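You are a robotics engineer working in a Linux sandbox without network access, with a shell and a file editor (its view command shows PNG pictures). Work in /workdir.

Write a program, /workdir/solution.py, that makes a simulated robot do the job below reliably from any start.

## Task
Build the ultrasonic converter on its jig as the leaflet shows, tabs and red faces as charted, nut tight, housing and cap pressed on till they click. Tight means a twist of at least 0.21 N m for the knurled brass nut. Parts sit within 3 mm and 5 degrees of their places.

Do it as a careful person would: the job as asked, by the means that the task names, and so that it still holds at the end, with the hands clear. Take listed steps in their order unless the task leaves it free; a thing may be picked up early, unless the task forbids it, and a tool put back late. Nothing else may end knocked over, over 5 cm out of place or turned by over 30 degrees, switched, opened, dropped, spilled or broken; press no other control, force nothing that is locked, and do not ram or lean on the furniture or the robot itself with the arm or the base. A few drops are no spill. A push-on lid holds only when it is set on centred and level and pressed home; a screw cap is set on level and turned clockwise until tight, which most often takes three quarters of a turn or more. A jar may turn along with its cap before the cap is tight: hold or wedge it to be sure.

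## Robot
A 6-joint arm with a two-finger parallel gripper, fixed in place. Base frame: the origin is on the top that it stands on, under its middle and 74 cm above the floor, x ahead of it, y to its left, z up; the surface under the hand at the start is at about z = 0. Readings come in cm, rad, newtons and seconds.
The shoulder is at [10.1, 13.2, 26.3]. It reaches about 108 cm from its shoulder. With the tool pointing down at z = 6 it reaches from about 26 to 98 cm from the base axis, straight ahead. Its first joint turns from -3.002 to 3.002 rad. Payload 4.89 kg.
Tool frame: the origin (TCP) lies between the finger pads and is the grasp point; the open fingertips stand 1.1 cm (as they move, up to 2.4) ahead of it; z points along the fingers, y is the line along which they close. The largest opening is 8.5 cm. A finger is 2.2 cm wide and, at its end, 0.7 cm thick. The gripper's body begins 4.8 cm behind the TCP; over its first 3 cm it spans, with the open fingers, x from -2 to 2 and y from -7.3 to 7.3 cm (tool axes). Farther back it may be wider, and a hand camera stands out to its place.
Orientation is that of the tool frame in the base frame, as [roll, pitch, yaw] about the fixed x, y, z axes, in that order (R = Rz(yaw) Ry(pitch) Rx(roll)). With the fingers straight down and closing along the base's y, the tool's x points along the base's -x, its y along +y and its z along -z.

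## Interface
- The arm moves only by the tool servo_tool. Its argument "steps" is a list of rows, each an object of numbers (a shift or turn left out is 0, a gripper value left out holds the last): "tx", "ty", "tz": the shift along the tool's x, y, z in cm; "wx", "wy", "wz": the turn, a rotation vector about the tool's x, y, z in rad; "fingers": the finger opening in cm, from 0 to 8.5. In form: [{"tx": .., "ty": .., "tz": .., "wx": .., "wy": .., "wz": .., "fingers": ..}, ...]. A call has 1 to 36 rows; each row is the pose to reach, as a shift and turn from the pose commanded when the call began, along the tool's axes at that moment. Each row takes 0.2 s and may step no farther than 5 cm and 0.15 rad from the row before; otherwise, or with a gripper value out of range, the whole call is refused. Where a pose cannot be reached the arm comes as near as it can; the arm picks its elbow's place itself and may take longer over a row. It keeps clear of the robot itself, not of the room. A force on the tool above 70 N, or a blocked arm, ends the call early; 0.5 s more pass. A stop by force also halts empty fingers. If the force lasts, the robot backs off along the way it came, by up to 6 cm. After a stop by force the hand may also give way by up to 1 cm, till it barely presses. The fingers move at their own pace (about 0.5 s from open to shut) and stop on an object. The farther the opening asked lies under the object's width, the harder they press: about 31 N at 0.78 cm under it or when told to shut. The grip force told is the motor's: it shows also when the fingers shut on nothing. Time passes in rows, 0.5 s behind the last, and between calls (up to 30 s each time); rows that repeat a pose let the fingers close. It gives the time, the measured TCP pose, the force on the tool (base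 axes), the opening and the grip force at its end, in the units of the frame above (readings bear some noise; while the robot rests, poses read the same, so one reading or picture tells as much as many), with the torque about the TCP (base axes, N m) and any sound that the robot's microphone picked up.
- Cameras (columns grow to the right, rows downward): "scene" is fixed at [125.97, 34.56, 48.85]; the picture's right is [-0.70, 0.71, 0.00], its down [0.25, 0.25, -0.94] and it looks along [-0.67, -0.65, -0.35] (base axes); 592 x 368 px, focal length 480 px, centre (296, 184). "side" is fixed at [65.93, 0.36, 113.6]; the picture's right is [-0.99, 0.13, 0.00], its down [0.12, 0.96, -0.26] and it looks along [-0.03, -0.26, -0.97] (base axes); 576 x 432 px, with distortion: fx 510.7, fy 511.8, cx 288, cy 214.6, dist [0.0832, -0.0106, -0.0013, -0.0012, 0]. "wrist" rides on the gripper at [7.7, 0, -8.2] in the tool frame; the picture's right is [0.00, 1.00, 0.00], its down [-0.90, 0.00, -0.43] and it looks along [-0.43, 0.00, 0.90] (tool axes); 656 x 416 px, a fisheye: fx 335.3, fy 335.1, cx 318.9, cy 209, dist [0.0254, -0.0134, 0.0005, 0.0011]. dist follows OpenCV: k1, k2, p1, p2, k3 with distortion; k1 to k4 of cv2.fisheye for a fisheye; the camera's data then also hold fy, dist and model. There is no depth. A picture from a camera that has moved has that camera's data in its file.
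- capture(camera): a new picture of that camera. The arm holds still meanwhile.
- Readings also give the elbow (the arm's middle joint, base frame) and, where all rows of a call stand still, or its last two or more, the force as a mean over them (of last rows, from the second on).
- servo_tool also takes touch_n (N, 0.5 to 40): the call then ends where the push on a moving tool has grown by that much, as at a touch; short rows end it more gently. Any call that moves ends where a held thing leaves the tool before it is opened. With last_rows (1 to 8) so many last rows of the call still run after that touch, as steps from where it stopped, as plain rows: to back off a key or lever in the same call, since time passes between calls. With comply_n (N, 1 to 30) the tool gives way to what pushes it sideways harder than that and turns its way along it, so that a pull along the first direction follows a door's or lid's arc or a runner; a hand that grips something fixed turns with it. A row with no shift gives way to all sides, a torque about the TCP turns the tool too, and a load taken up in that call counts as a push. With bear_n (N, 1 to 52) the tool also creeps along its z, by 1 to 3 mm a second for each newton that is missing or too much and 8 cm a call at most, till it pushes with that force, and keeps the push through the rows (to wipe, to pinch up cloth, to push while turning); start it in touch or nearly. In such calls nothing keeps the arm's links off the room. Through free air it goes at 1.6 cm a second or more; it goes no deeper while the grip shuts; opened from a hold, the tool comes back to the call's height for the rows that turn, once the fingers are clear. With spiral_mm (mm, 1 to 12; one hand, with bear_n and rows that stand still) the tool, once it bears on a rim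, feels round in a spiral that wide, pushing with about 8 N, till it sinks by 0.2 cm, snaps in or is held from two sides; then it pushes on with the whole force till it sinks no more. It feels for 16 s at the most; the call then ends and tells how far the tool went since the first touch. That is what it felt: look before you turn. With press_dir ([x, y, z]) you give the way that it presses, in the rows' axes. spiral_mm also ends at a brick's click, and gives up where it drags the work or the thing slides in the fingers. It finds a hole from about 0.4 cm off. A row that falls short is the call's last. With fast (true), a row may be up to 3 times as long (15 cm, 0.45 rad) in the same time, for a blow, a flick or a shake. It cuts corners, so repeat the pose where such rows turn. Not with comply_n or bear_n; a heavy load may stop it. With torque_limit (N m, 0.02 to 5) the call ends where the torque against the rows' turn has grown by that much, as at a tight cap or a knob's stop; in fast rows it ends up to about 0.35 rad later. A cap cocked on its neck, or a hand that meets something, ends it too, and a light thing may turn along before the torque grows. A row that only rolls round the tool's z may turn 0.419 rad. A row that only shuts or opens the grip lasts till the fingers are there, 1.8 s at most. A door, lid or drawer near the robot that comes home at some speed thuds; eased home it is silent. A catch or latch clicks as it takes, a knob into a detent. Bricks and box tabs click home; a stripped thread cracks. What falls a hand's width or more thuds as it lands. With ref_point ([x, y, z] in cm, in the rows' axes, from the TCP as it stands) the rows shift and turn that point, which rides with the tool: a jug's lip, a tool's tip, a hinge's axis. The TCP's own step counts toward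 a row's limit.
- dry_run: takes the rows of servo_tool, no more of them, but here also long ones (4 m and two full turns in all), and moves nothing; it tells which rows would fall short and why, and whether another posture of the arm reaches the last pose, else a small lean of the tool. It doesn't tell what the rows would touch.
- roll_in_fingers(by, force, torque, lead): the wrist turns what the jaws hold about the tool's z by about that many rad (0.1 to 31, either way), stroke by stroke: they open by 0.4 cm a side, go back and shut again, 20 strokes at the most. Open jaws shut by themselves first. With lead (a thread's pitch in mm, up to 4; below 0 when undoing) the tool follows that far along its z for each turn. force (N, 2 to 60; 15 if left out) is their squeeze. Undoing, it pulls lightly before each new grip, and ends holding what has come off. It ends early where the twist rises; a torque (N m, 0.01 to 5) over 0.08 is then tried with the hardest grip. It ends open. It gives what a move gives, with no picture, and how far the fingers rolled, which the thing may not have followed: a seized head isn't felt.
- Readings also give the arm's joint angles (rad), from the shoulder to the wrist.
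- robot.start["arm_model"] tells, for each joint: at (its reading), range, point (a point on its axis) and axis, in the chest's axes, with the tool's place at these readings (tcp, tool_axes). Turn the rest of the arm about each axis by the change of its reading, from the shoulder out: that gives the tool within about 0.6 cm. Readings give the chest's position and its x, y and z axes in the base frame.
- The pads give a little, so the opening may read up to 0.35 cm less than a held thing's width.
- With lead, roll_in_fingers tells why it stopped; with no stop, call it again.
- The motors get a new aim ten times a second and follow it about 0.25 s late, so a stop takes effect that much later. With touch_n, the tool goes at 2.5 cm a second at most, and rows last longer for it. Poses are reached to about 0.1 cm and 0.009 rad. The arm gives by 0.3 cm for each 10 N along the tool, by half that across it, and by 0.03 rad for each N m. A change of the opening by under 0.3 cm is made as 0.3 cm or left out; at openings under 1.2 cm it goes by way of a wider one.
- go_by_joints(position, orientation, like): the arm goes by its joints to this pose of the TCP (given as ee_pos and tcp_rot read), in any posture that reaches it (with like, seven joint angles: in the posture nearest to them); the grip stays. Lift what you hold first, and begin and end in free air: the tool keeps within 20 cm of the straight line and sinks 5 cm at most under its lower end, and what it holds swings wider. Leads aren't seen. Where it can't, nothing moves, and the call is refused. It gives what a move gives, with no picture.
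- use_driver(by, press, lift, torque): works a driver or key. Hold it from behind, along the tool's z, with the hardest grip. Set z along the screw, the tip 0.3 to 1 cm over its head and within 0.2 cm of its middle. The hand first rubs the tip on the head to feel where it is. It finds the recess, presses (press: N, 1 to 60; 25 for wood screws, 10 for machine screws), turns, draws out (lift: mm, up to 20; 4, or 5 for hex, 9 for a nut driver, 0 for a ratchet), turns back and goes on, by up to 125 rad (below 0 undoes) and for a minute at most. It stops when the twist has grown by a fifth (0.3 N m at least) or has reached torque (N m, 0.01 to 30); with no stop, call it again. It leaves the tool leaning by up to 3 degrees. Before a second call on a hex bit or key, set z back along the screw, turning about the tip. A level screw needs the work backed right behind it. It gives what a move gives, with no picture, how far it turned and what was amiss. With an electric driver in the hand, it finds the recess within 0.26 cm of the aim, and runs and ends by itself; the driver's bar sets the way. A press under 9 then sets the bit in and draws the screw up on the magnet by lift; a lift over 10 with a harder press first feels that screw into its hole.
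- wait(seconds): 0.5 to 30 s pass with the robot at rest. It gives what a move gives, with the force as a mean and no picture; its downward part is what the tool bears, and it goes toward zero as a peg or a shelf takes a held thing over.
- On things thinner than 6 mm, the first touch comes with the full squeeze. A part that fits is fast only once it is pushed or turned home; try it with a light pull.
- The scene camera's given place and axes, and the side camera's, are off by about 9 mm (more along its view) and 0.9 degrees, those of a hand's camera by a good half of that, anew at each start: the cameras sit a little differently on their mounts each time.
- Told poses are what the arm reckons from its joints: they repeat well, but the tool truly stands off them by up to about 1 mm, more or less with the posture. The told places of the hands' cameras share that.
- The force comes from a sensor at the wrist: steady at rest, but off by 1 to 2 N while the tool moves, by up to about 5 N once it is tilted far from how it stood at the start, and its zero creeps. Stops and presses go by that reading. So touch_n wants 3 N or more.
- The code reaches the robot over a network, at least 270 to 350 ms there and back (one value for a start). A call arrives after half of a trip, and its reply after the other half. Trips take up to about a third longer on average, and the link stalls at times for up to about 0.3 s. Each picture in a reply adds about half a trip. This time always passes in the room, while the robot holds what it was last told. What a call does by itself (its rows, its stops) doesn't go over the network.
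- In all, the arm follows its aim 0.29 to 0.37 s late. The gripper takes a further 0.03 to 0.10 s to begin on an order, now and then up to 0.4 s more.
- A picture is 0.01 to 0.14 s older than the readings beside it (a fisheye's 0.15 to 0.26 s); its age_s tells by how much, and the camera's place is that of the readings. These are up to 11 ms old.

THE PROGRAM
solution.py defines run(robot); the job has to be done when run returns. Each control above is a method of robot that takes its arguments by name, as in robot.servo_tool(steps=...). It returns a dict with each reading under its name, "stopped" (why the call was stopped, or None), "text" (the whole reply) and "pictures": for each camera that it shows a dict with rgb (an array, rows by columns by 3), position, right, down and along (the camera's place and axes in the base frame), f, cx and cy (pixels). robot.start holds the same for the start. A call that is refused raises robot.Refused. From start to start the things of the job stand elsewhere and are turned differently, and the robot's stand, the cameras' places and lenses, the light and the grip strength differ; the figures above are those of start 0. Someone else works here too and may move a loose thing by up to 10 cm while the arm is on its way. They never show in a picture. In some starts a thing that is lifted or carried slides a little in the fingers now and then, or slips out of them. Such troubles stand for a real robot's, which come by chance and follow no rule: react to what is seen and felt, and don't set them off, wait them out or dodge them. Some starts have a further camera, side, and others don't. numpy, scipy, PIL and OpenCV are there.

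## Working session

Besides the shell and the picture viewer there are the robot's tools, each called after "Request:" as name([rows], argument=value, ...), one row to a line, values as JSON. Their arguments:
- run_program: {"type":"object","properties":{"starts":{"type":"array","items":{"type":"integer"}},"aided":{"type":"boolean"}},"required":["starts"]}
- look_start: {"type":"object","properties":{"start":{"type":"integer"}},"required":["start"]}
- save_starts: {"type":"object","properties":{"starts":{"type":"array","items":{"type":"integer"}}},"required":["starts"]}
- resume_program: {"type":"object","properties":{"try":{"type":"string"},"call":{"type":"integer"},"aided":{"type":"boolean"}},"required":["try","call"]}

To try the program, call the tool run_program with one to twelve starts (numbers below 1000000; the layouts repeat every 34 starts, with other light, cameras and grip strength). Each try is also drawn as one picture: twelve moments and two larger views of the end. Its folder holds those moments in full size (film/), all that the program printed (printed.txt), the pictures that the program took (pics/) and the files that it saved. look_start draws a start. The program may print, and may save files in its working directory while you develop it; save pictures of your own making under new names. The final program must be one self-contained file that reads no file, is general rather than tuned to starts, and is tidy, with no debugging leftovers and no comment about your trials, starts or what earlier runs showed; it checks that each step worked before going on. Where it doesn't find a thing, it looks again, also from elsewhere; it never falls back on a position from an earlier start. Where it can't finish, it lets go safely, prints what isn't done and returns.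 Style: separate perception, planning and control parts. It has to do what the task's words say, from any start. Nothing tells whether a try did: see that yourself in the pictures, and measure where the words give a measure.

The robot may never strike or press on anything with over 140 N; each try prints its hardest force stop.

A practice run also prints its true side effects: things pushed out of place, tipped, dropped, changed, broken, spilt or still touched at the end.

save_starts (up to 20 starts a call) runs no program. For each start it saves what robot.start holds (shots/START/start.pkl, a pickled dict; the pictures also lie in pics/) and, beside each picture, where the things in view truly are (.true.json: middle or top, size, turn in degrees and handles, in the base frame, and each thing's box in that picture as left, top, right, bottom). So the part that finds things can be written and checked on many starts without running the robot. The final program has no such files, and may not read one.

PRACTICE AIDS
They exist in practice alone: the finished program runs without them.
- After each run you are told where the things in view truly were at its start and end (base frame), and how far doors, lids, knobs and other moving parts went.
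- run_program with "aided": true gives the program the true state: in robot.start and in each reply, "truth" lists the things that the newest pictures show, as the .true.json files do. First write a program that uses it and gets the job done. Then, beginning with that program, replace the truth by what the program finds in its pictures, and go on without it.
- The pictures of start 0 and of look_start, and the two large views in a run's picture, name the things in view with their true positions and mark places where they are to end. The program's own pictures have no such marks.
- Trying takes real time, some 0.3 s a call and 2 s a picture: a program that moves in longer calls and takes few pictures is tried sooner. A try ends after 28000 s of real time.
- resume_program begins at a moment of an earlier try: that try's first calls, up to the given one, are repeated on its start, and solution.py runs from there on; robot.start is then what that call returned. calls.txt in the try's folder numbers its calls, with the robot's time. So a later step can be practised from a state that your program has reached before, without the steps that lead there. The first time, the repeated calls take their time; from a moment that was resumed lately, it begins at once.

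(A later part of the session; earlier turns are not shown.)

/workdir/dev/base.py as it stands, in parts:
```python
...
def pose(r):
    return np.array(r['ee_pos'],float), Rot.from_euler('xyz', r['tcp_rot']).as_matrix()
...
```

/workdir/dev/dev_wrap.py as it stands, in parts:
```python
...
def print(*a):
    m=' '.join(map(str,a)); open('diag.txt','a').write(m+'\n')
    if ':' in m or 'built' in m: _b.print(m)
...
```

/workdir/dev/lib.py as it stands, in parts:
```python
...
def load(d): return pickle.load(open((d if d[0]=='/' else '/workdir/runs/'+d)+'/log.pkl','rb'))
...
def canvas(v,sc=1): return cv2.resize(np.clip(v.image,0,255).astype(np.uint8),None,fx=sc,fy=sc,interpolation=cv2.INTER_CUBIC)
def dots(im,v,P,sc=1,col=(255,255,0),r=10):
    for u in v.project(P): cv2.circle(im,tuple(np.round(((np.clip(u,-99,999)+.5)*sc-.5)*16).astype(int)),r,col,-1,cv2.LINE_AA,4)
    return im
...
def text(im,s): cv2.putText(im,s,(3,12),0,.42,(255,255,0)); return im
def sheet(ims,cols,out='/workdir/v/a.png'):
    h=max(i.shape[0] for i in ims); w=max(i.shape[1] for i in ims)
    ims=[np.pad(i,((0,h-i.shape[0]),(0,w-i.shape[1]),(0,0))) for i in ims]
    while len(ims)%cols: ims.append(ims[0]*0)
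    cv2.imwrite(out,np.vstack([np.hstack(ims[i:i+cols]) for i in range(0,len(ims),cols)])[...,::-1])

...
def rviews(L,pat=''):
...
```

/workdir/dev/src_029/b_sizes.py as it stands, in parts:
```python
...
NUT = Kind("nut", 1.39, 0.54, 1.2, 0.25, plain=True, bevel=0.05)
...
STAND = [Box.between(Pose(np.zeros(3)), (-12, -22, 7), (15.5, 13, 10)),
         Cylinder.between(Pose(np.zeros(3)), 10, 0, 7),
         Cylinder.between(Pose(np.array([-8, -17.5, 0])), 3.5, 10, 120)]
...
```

View /workdir/runs/030_start221/film.png

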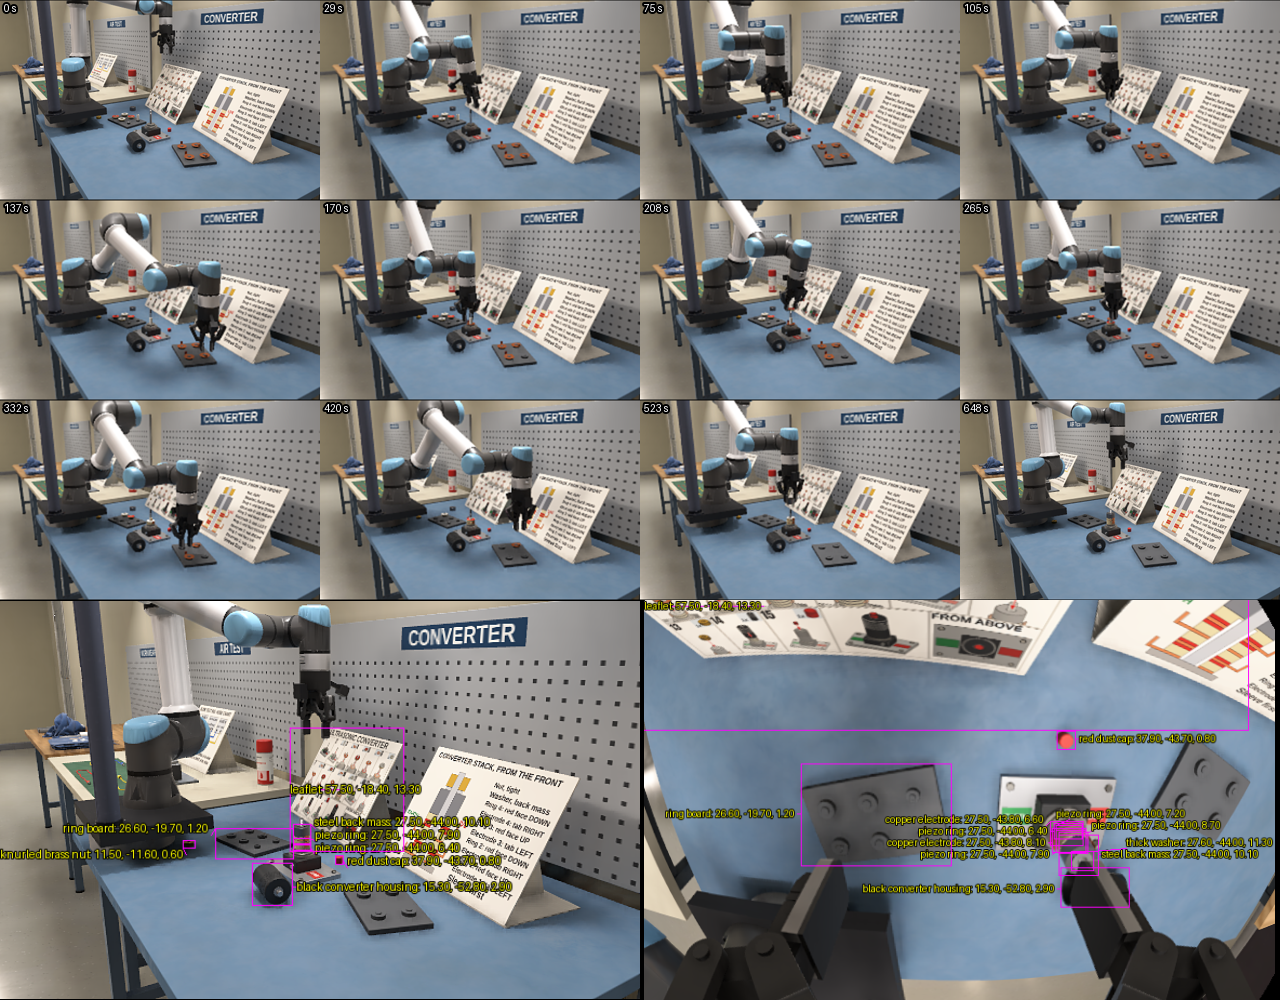

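```bash
cd /workdir/dev; export OMP_NUM_THREADS=1; cat > k1.py <<'E'
from lib import *
L=load('030_start221'); V=rviews(L,'^nut')
ims=[]
for v in V[:6]:
    im=canvas(v); dots(im,v,np.array([[16.2,-5.5,0.6]]),1,(0,255,0),20); dots(im,v,np.array([[11.5,-11.6,0.6]]),1,(255,0,255),20); ims.append(text(im,str(v.index)))
    print(v.index,[(t.kind.name,t.pose.p) for t in v.bench.loose if t.kind is NUT])
sheet(ims,2)
print(STAND)
E
python k1.py; grep -n "STAND" src/b_sizes.py; sed -n '/^STAND/,+6p' src/b_sizes.py; cat src/f_parts.py
```

```text
233 [('nut', array([16.15, -5.66,  0.6 ]))]
240 []
242 []
244 []
246 []
248 []
[Box(pose=Pose(p=array([ 1.75, -4.5 ,  8.5 ]), R=array([[1., 0., 0.],
       [0., 1., 0.],
       [0., 0., 1.]])), half=array([13.75, 17.5 ,  1.5 ])), Cylinder(pose=Pose(p=array([0. , 0. , 3.5]), R=array([[1., 0., 0.],
       [0., 1., 0.],
       [0., 0., 1.]])), radius=10, half=3.5), Cylinder(pose=Pose(p=array([ -8. , -17.5,  65. ]), R=array([[1., 0., 0.],
       [0., 1., 0.],
       [0., 0., 1.]])), radius=3.5, half=55.0)]
208:STAND = [Box.between(Pose(np.zeros(3)), (-12, -22, 7), (15.5, 13, 10)),
253:        solids = self.solids() + STAND
263:        return replace(self, loose=[], pegs=[], boards=[]).solids() + STAND
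STAND = [Box.between(Pose(np.zeros(3)), (-12, -22, 7), (15.5, 13, 10)),
         Cylinder.between(Pose(np.zeros(3)), 10, 0, 7),
         Cylinder.between(Pose(np.array([-8, -17.5, 0])), 3.5, 10, 120)]


def screw_heads(jig):
    x, y, radius, top = SCREW
# ----------------------------------------------------------------------------
# Perception: the parts
# ----------------------------------------------------------------------------

def shiny(test):
    """A metal's colour, or the glare that may hide it."""
    return lambda c: np.maximum(test(c), 0.5 * ramp(c[..., 0], 170, 200) * ramp(c[..., 1], 150, 180))


COLOURS = {SLEEVE: is_white, ELECTRODE: shiny(is_copper), RING: is_white, MASS: is_neutral,
           WASHER: is_neutral, NUT: shiny(is_brass), HOUSING: is_black, CAP: is_red}


def tab_outline(eye=None):
    reach, side, height = TAB
    path = [(ELECTRODE.radius, 0.05), (reach - 0.05, 0.05), (reach - 0.05, height - 0.05)]
    edges = [_stroke((a[0], y, a[1]), (b[0], y, b[1]), 4) for a, b in zip(path, path[1:]) for y in (side, -side)]
    return np.vstack(edges + [_stroke((x, -side, z), (x, side, z), 4) for x, z in path[1:]])


def part_outline(kind, eye, tab=True):
    """A part's edges in its own frame, as an eye at this place sees them."""
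    half = kind.height / 2
    ends = (half, -half) if kind.height > 0.5 else (np.copysign(half, eye[2]),)
    cuts = [kind.bevel / 2 * (z > 0 or kind.plain) for z in ends]
    edges = [_circle(kind.radius - cut, z - np.sign(z) * cut, int(14 + 12 * kind.radius)) for z, cut in zip(ends, cuts)]
    edges += [_circle(kind.bore, z, int(10 + 12 * kind.bore)) for z in ends if z < 0 or not kind.closed]
    if kind is RING:
        edges += [_circle(radius, half, int(10 + 12 * radius)) for radius in RING_FACE]
    if kind.height > 1:
        edges.append(_flanks(kind.radius, -half, half, eye, int(2.5 * kind.height)))
    if kind is HOUSING:
        radius, length = CONNECTOR
        edges += [_circle(radius, half + length, 12), _flanks(radius, half + 0.2, half + length, eye, 5),
                  _circle(FLANGE[0], half + FLANGE[1], 16)]
    edges = np.vstack(edges)
    if kind is ELECTRODE and tab:
        edges = np.vstack([edges[edges[:, 0] < kind.radius - 0.08], tab_outline()])
    points = edges[:, :3]
    hidden = Cylinder(Pose(np.zeros(3)), kind.radius, half).hides(eye, points, -0.02 - kind.bevel / 2)
    at_near_end = points + (eye - points) * ((np.copysign(half, eye[2]) - points[:, 2]) / (eye[2] - points[:, 2]))[:, None]
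    through_bore = np.maximum(np.hypot(*points.T[:2]) - 0.15, np.hypot(*at_near_end.T[:2])) < kind.bore - 0.12
    return edges[~hidden | (through_bore & (not kind.closed))]


def part_patches(kind, eye):
    """Points on the part's skin that face the eye, each lot with the colour that it should have."""
    half, up = kind.height / 2, np.copysign(1, eye[2])
    around = heading(np.linspace(0, 2 * np.pi, 14, endpoint=False))
    if kind is RING and abs(unit(eye)[2]) < 0.5:
        flank = kind.radius * heading(bearing(eye) + np.linspace(-1, 1, 7))
        return [(np.vstack([flank + z * UP for z in (-half / 3, half / 3)]), is_ivory)]
    inner = 0 if kind.closed else kind.bore
    points = [(inner + f * (kind.radius - inner)) * around + up * half * UP for f in (0.35, 0.65)]
    normals = [np.tile(up * UP, (28, 1))]
    if kind.height > 1:
        points += [kind.radius * around + f * half * UP for f in (-0.7, -0.25, 0.25, 0.7)]
        normals += [around] * 4
    points, normals = np.vstack(points), np.vstack(normals)
    patches = [(points[(unit(eye - points) * normals).sum(1) > 0.4], is_red if kind is RING and up > 0 else COLOURS[kind])]
    if kind is HOUSING:
        pin = grid([-0.2, 0.2], [-0.2, 0.2], half + np.array([0.7, 1.0]))
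        body = Cylinder(Pose(np.zeros(3)), kind.radius, half)
        patches.append((pin[~body.hides(eye, pin, 0.1)], is_neutral))
    return patches


def colour_match(views, thing, others=(), bench=None):
    """How well the pictures show the thing's colours at its place, and the bench's round it (0 to 1).

    With no bench given, the thing may be in the hand's shade, where white looks grey."""
    matches = [[0.5], [0.5], [0.5]]
    for view in views:
        eye = thing.pose.into(view.pose.p)
        patches = dict(enumerate(part_patches(thing.kind, eye)))
        if bench is not None:
            patches[2] = (part_fringe(thing.kind, eye), is_bench)
        for index, (local, test) in patches.items():
            points = thing.pose.out(local)
            pixels = view.project(points[view.shows(points) & in_sight(view.pose.p, points, others)])
            if len(pixels):
                colours = view.sample(pixels)
                match = (is_neutral if test is is_white and bench is None else test)(colours)
                if test is is_bench:
                    slab = np.maximum(is_neutral(colours), 1 - patches[0][1](colours))
                    match = np.maximum(match, slab * bench.covers(view.on_level(pixels, BOARD[2] / 2), 0.8))
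                matches[index].extend(match)
    skin, pin, fringe = map(np.mean, matches)
    return float(skin * (0.5 + 0.5 * pin if thing.kind is HOUSING else 1) * (1 if bench is None else 0.2 + 0.8 * fringe))


def likeness(views, thing, others, bench=None):
    """How clearly the pictures show the thing's edges and colours about its place (0 to 1)."""
    probes = [Probe(view, partial(part_outline, thing.kind, tab=False), thing.pose, 2, others) for view in views]
    clearness = np.concatenate([[]] + [probe.nearest_edges(2)[1] for probe in probes])
    return clearness.sum() / (len(clearness) + 8) * colour_match(views, thing, others, bench)


def part_fringe(kind, eye):
    """Points that show just outside a part's round body."""
    gap = 0.012 * np.linalg.norm(eye) + 0.1
    half = kind.height / 2
    points = np.vstack([_circle(kind.radius + gap, z, 16)[:, :3] for z in (-half, 0, half)])
    return points[~Cylinder(Pose(np.zeros(3)), kind.radius, half).hides(eye, eye + 2 * (points - eye), gap / 2)]


def attitudes(kind, any_way):
    """The ways a part may rest: as it is laid out, or after a fall."""
    ways = [turn(np.pi / 2 * heading(a)) for a in np.arange(0, np.pi if kind.plain or kind is HOUSING else 2 * np.pi, np.pi / 14)]
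    flat = [np.eye(3), FLIPPED] if kind is RING or (any_way and not kind.plain) else [np.eye(3)]
    if not any_way:
        return ways if kind is HOUSING else flat
    leaning = [turn(0.45 * heading(a)) @ axes for a in np.arange(8) * np.pi / 4 for axes in flat]
    return flat + (leaning if kind.height < kind.radius * 1.2 else []) + (ways if kind.height > 0.5 else [])


def _window(image, corner, size):
    return image[corner[1]:corner[1] + size, corner[0]:corner[0] + size]


def open_ground(view, solids):
    """The pixels that show free room just over the bench."""
    height, width = view.image.shape[:2]
    columns, rows = np.arange(4, width, 8), np.arange(4, height, 8)
    points = view.on_level(grid(columns, rows, 0)[:, :2], 1.5)
    free = view.shows(points) & in_sight(view.pose.p, points, solids) & view.is_near(points)
    return cv2.resize(free.reshape(len(rows), -1).astype(np.float32), (width, height))


def spot_parts(view, kind, ways, free):
    """The places in one picture that look most like a part, as rough things."""
    tile, pad = 40, 160
    tests = [is_red, is_white, is_ivory] if kind is RING else [COLOURS[kind]]
    colours = {test: np.pad(test(view.image) * free, pad) for test in tests}
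    edges = np.pad(view.edge_maps, ((0, 0), (pad, pad), (pad, pad)))
    peaks = []
    for corner in grid(*[np.arange(0, size, tile) for size in free.shape[::-1]], 0)[:, :2].astype(int):
        if max(_window(image, corner + pad - 8, tile + 16).sum() for image in colours.values()) < 25:
            continue
        middle = corner + tile // 2
        for axes in ways:
            level = (0.0 if kind is HOUSING else 1.0) - Thing(kind, Pose(np.zeros(3), axes)).foot
            pose = Pose(view.on_level(middle, level), axes)
            eye = pose.into(view.pose.p)

            def corners(local):
                return np.clip(np.rint(view.project(pose.out(local)) - middle), -pad, pad - tile).astype(int) + corner + pad

            skin, test = part_patches(kind, eye)[0]
            score = sum(_window(colours[test], at, tile) for at in corners(skin)) / (len(skin) + 1)
            if np.max(score) < 0.45:
                continue
            rim = part_outline(kind, eye, tab=False)
            along = view.project(pose.out(rim[:, :3] + 0.01 * rim[:, 3:])) - view.project(pose.out(rim[:, :3]))
            across = np.rint(np.arctan2(along[:, 1], along[:, 0]) * 8 / np.pi + 4).astype(int) % 8
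            score *= sum(_window(edges[k], at, tile) for k, at in zip(across, corners(rim[:, :3]))) / len(rim)
            best = corner + np.unravel_index(score.argmax(), score.shape)[::-1]
            peaks.append((score.max(), Thing(kind, Pose(view.on_level(best, level), axes))))
    return _distinct([thing for score, thing in sorted(peaks, key=lambda p: -p[0]) if score > 0.1])[:12]


def _distinct(things):
    """Of things in one place, the first few that differ in attitude or height."""
    kept = []
    for thing in things:
        near = [t for t in kept if level_gap(t.pose.p, thing.pose.p) < thing.kind.radius]
        if len(near) < 3 and all(t.pose.axis @ thing.pose.axis < 0.8 or abs(t.foot - thing.foot) > 0.5 for t in near):
            kept.append(thing)
    return kept


def turn_to_tab(views, pose, others, yaws):
    """An electrode's pose, turned about its axis to where the pictures show its tab best, and how well (0 to 1)."""
    rim, disc = tab_outline(), Cylinder(pose, ELECTRODE.radius, ELECTRODE.height / 2)
    skin = np.vstack([grid([2.05, 2.2], [-0.35, 0, 0.35], 0.05), grid([2.35], [-0.35, 0, 0.35], [0.4, 0.8])])
    scores = np.zeros((len(yaws), len(views)))
    for i, j in np.ndindex(scores.shape):
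        turned, view = pose @ Pose.level(np.zeros(3), yaws[i]), views[j]
        points, eye = turned.out(skin), view.pose.p
        telling = view.shows(points) & in_sight(eye, points, others) & ~disc.hides(eye, 2 * points - eye)
        gap, clearness = Probe(view, lambda _: rim, turned, 1, others).nearest_edges(1)
        scores[i, j] = ((clearness * ramp(np.abs(gap), 2.5, 0.5)).sum() / len(rim)
                        + ((is_coppery(view.colours(points)) - 0.5) * telling).mean()) / 1.5
    best = scores.sum(1).argmax()
    return pose @ Pose.level(np.zeros(3), yaws[best]), float(scores[best].max() + scores[best].mean()) / 2


@dataclass
class Sighting:
    thing: Thing
    score: float


def best_views(views, point, others, count=4):
    """The nearest views that show a point."""
    views = [view for view in views
             if view.shows(point, 1.0) and view.is_near(point) and in_sight(view.pose.p, point, others)]
    return sorted(views, key=lambda view: np.linalg.norm(view.pose.p - point))[:count]


def fit_part(views, thing, spread, others=(), bench=None, reaches=(3, 2, 1.5), axes=np.eye(3), tab=False):
    """Refine a part's pose; the score tells how well edges and colours bear it out."""
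    if not views:
        return Sighting(thing, 0.0)
    fit = fit_edges(views, partial(part_outline, thing.kind, tab=tab), thing.pose, spread, reaches, others, axes)
    thing = thing.at(fit.pose)
    return Sighting(thing, fit.support * colour_match(views, thing, others, bench))


def settle(views, thing, bench, any_way):
    """Fit a part that rests somewhere: level, unless it clearly leans."""
    others = bench.fixtures()
    views = best_views(views, thing.pose.p + UP, others)
    if not any_way:
        return fit_part(views, levelled(thing, bench), (1, 1, 1e-3, 1e-3, 1e-3, 0.2), others, bench, (4, 2.5, 1.5))
    free = fit_part(views, thing, (1, 1, 0.3, 0.2, 0.2, 0.2), others, bench, (4, 3, 2, 1.5))
    level = settle(views, free.thing, bench, False)
    for sighting in (free, level):
        sighting.score *= 1 - 0.5 * ramp(bench.misfit(sighting.thing), 0.15, 0.4)
    return level if level.score > 0.9 * free.score else free


def levelled(thing, bench):
    """The nearest pose in which the thing stands or lies squarely on the ground."""
    axis = unit(thing.pose.axis * ([1, 1, 0] if thing.lying else UP))
    swing = np.cross(thing.pose.axis, axis)
    even = thing.at(Pose(thing.pose.p, turn(unit(swing) * np.arcsin(np.linalg.norm(swing))) @ thing.pose.R))
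    level = min(bench.levels(thing.pose.p), key=lambda z: abs(z - even.foot))
    return even.at(even.pose.shifted((level - even.foot) * UP))


def _along_sight(view, spot, bench, any_way):
    """The places on a spot's line of sight where the part may rest, squarely or else leaning on something."""
    kind, places = spot.kind, []
    for level in np.linspace(0, PEG_LEVEL, 5) if any_way else [PEG_LEVEL * (kind in ON_PEGS)]:
        place = view.on_level(view.project(spot.pose.p), spot.pose.p[2] - spot.foot + level)
        propped = any_way and bench.covers(place, kind.radius) and level > bench.levels(place)[0] - 0.6
        if propped or min(abs(level - z) for z in bench.levels(place)) < 0.3:
            places.append(spot.at(Pose(place, spot.pose.R)))
    places += [thing.flipped() for thing in places if kind.closed and spot.lying]
    return [thing for thing in places if not bench.is_taken(thing)]


def find_parts(fresh, views, kind, bench, any_way=False, count=1):
    """Sightings of a kind of part in the fresh views, where no other is known to be; the likeliest first."""
    others = bench.fixtures()
    roughs = [rough for view in fresh for spot in spot_parts(view, kind, attitudes(kind, any_way), open_ground(view, others))
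              for rough in _along_sight(view, spot, bench, any_way)]
    roughs.sort(key=lambda t: -likeness(best_views(views, t.pose.p + UP, others), t, others, bench))
    found = [settle(views, rough, bench, any_way) for rough in _distinct(roughs)[:2 * count + 4 + 6 * any_way]]
    return sorted((s for s in found if not bench.is_taken(s.thing)), key=lambda s: -s.score)


def with_tab(views, thing, others, swing=np.pi):
    """The thing turned, by up to `swing`, as the pictures show its tab; the score tells how clearly they do.

    An electrode that leans may also lie upside down."""
    if thing.kind is not ELECTRODE:
        return Sighting(thing, 1.0)
    if not views:
        return Sighting(thing, 0.0)
    pose = thing.pose
    if swing > 1:
        faces = [face for face in (pose, thing.flipped().pose) if face.axis[2] > 0 or thing.lean > 0.1]
        turned = [turn_to_tab(views, face, others, np.arange(-swing, swing, 0.04)) for face in faces]
        pose, swing = max(turned, key=lambda t: t[1])[0], 0.1
    pose, score = turn_to_tab(views, pose, others, np.linspace(-swing, swing, 41))
    fit = fit_part(views, thing.at(pose), (0.03, 0.03, 1e-3, 1e-3, 1e-3, 0.05), others, None, (1.5, 1.5), pose.R, True)
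    return Sighting(fit.thing, score)


def confirm(view, thing, bench):
    """Find a known part again in a close view."""
    others = bench.fixtures()
    moved = thing.at(slide(view, partial(part_outline, thing.kind, tab=False), thing.pose, 8, others=others))
    swing = 0.1 if thing.lying else 1e-3
    found = fit_part([view], moved, (0.5, 0.5, 1e-3, 1e-3, 1e-3, swing), others)
    return Sighting(with_tab([view], found.thing, others, 0.3).thing, found.score)


def fit_held(view, thing):
    """Where a held thing is now; it may have slid in the fingers since it was taken."""
    outline, axes = partial(part_outline, thing.kind, tab=False), view.hand.R
    kept = fit_edges([view], outline, thing.pose, (0.15, 0.1, 0.03, 0.01, 0.02, 1e-3), (8, 5, 3, 2, 1.5), axes=axes)
    sunk = slide(view, outline, thing.pose, 22, np.array([UP, axes[:, 1]]))
    slid = fit_edges([view], outline, sunk, (0.15, 0.1, 0.4, 0.02, 0.15, 1e-3), (6, 4, 3, 2, 1.5), axes=axes)
    margin = 0.03 if np.linalg.norm(slid.pose.p - kept.pose.p) > 0.3 else 0.2
    moved = np.linalg.norm(kept.pose.p - thing.pose.p) > 0.3 or slid.support > kept.support + margin
    return with_tab([view], thing.at((slid if moved else kept).pose), (), 0.3).thing


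def find_on_bolt(views, step, bench):
    """The step's part on the bolt: squarely on its seat, unless it clearly hangs or lies the wrong way up."""
    kind, others = step.kind, replace(bench, loose=[]).solids()
    ways = [axes for axes in attitudes(kind, True) if abs(axes[2, 2]) > 0.5]
    roughs = [Thing(kind, bench.jig @ Pose(step.seat.p + rise * UP, axes))
              for rise in np.arange(0, max(BOLT_TOP - step.foot, 1.3) + 0.2, 0.25) for axes in ways]
    roughs.sort(key=lambda rough: -likeness(views, rough, others))
    seated = fit_part(views, Thing(kind, bench.jig @ step.seat), (0.1, 0.1, 0.04, 0.005, 0.005, 1e-3), others)
    free = max((fit_part(views, rough, (0.1, 0.1, 0.2, 0.15, 0.15, 1e-3), others, reaches=(4, 3, 2, 1.5))
                for rough in roughs[:6]), key=lambda s: s.score)
    body = seated if seated.score > 0.8 * free.score else free
    tab = with_tab(views, body.thing, others)
    if body is seated:
        charted = with_tab(views, body.thing, others, 0.3)
        tab = charted if charted.score > 0.8 * tab.score else tab
    return Sighting(tab.thing, min(body.score, tab.score))


def find_seat(view, bench, held, step):
    """The jig's frame as this view has it, shifted to the middle of what the held part must go over."""
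    hiding = [solid for thing in bench.built + [held] for solid in thing.solids()]
    jig = fit_edges([view], jig_outline, bench.jig, (0.2, 0.2, 0.1, 0.002, 0.002, 0.01), (3, 2, 1.5), hiding).pose
    under = {ELECTRODE: SLEEVE, RING: SLEEVE, CAP: HOUSING}.get(step.kind)
    for guide in (t for t in bench.built if t.kind is under and view.shows(t.pose.out(under.height / 2 * UP), 0.6)):
        hiding = [solid for thing in bench.built + [held] if thing is not guide for solid in thing.solids()]
        centred = guide.at(Pose(np.r_[jig.p[:2], jig.p[2] + guide.pose.p[2]], jig.R))
        fit = fit_edges([view], partial(part_outline, guide.kind), centred.pose, (0.08, 0.08, 0.02, 0.003, 0.003, 1e-3),
                        others=hiding + [jig_solids(jig)[-1]] * (guide.kind is SLEEVE))
        if fit.support > 0.3:
            return jig.shifted(np.clip(fit.pose.p - centred.pose.p, -0.12, 0.12) * [1, 1, 0])
    return jig
```

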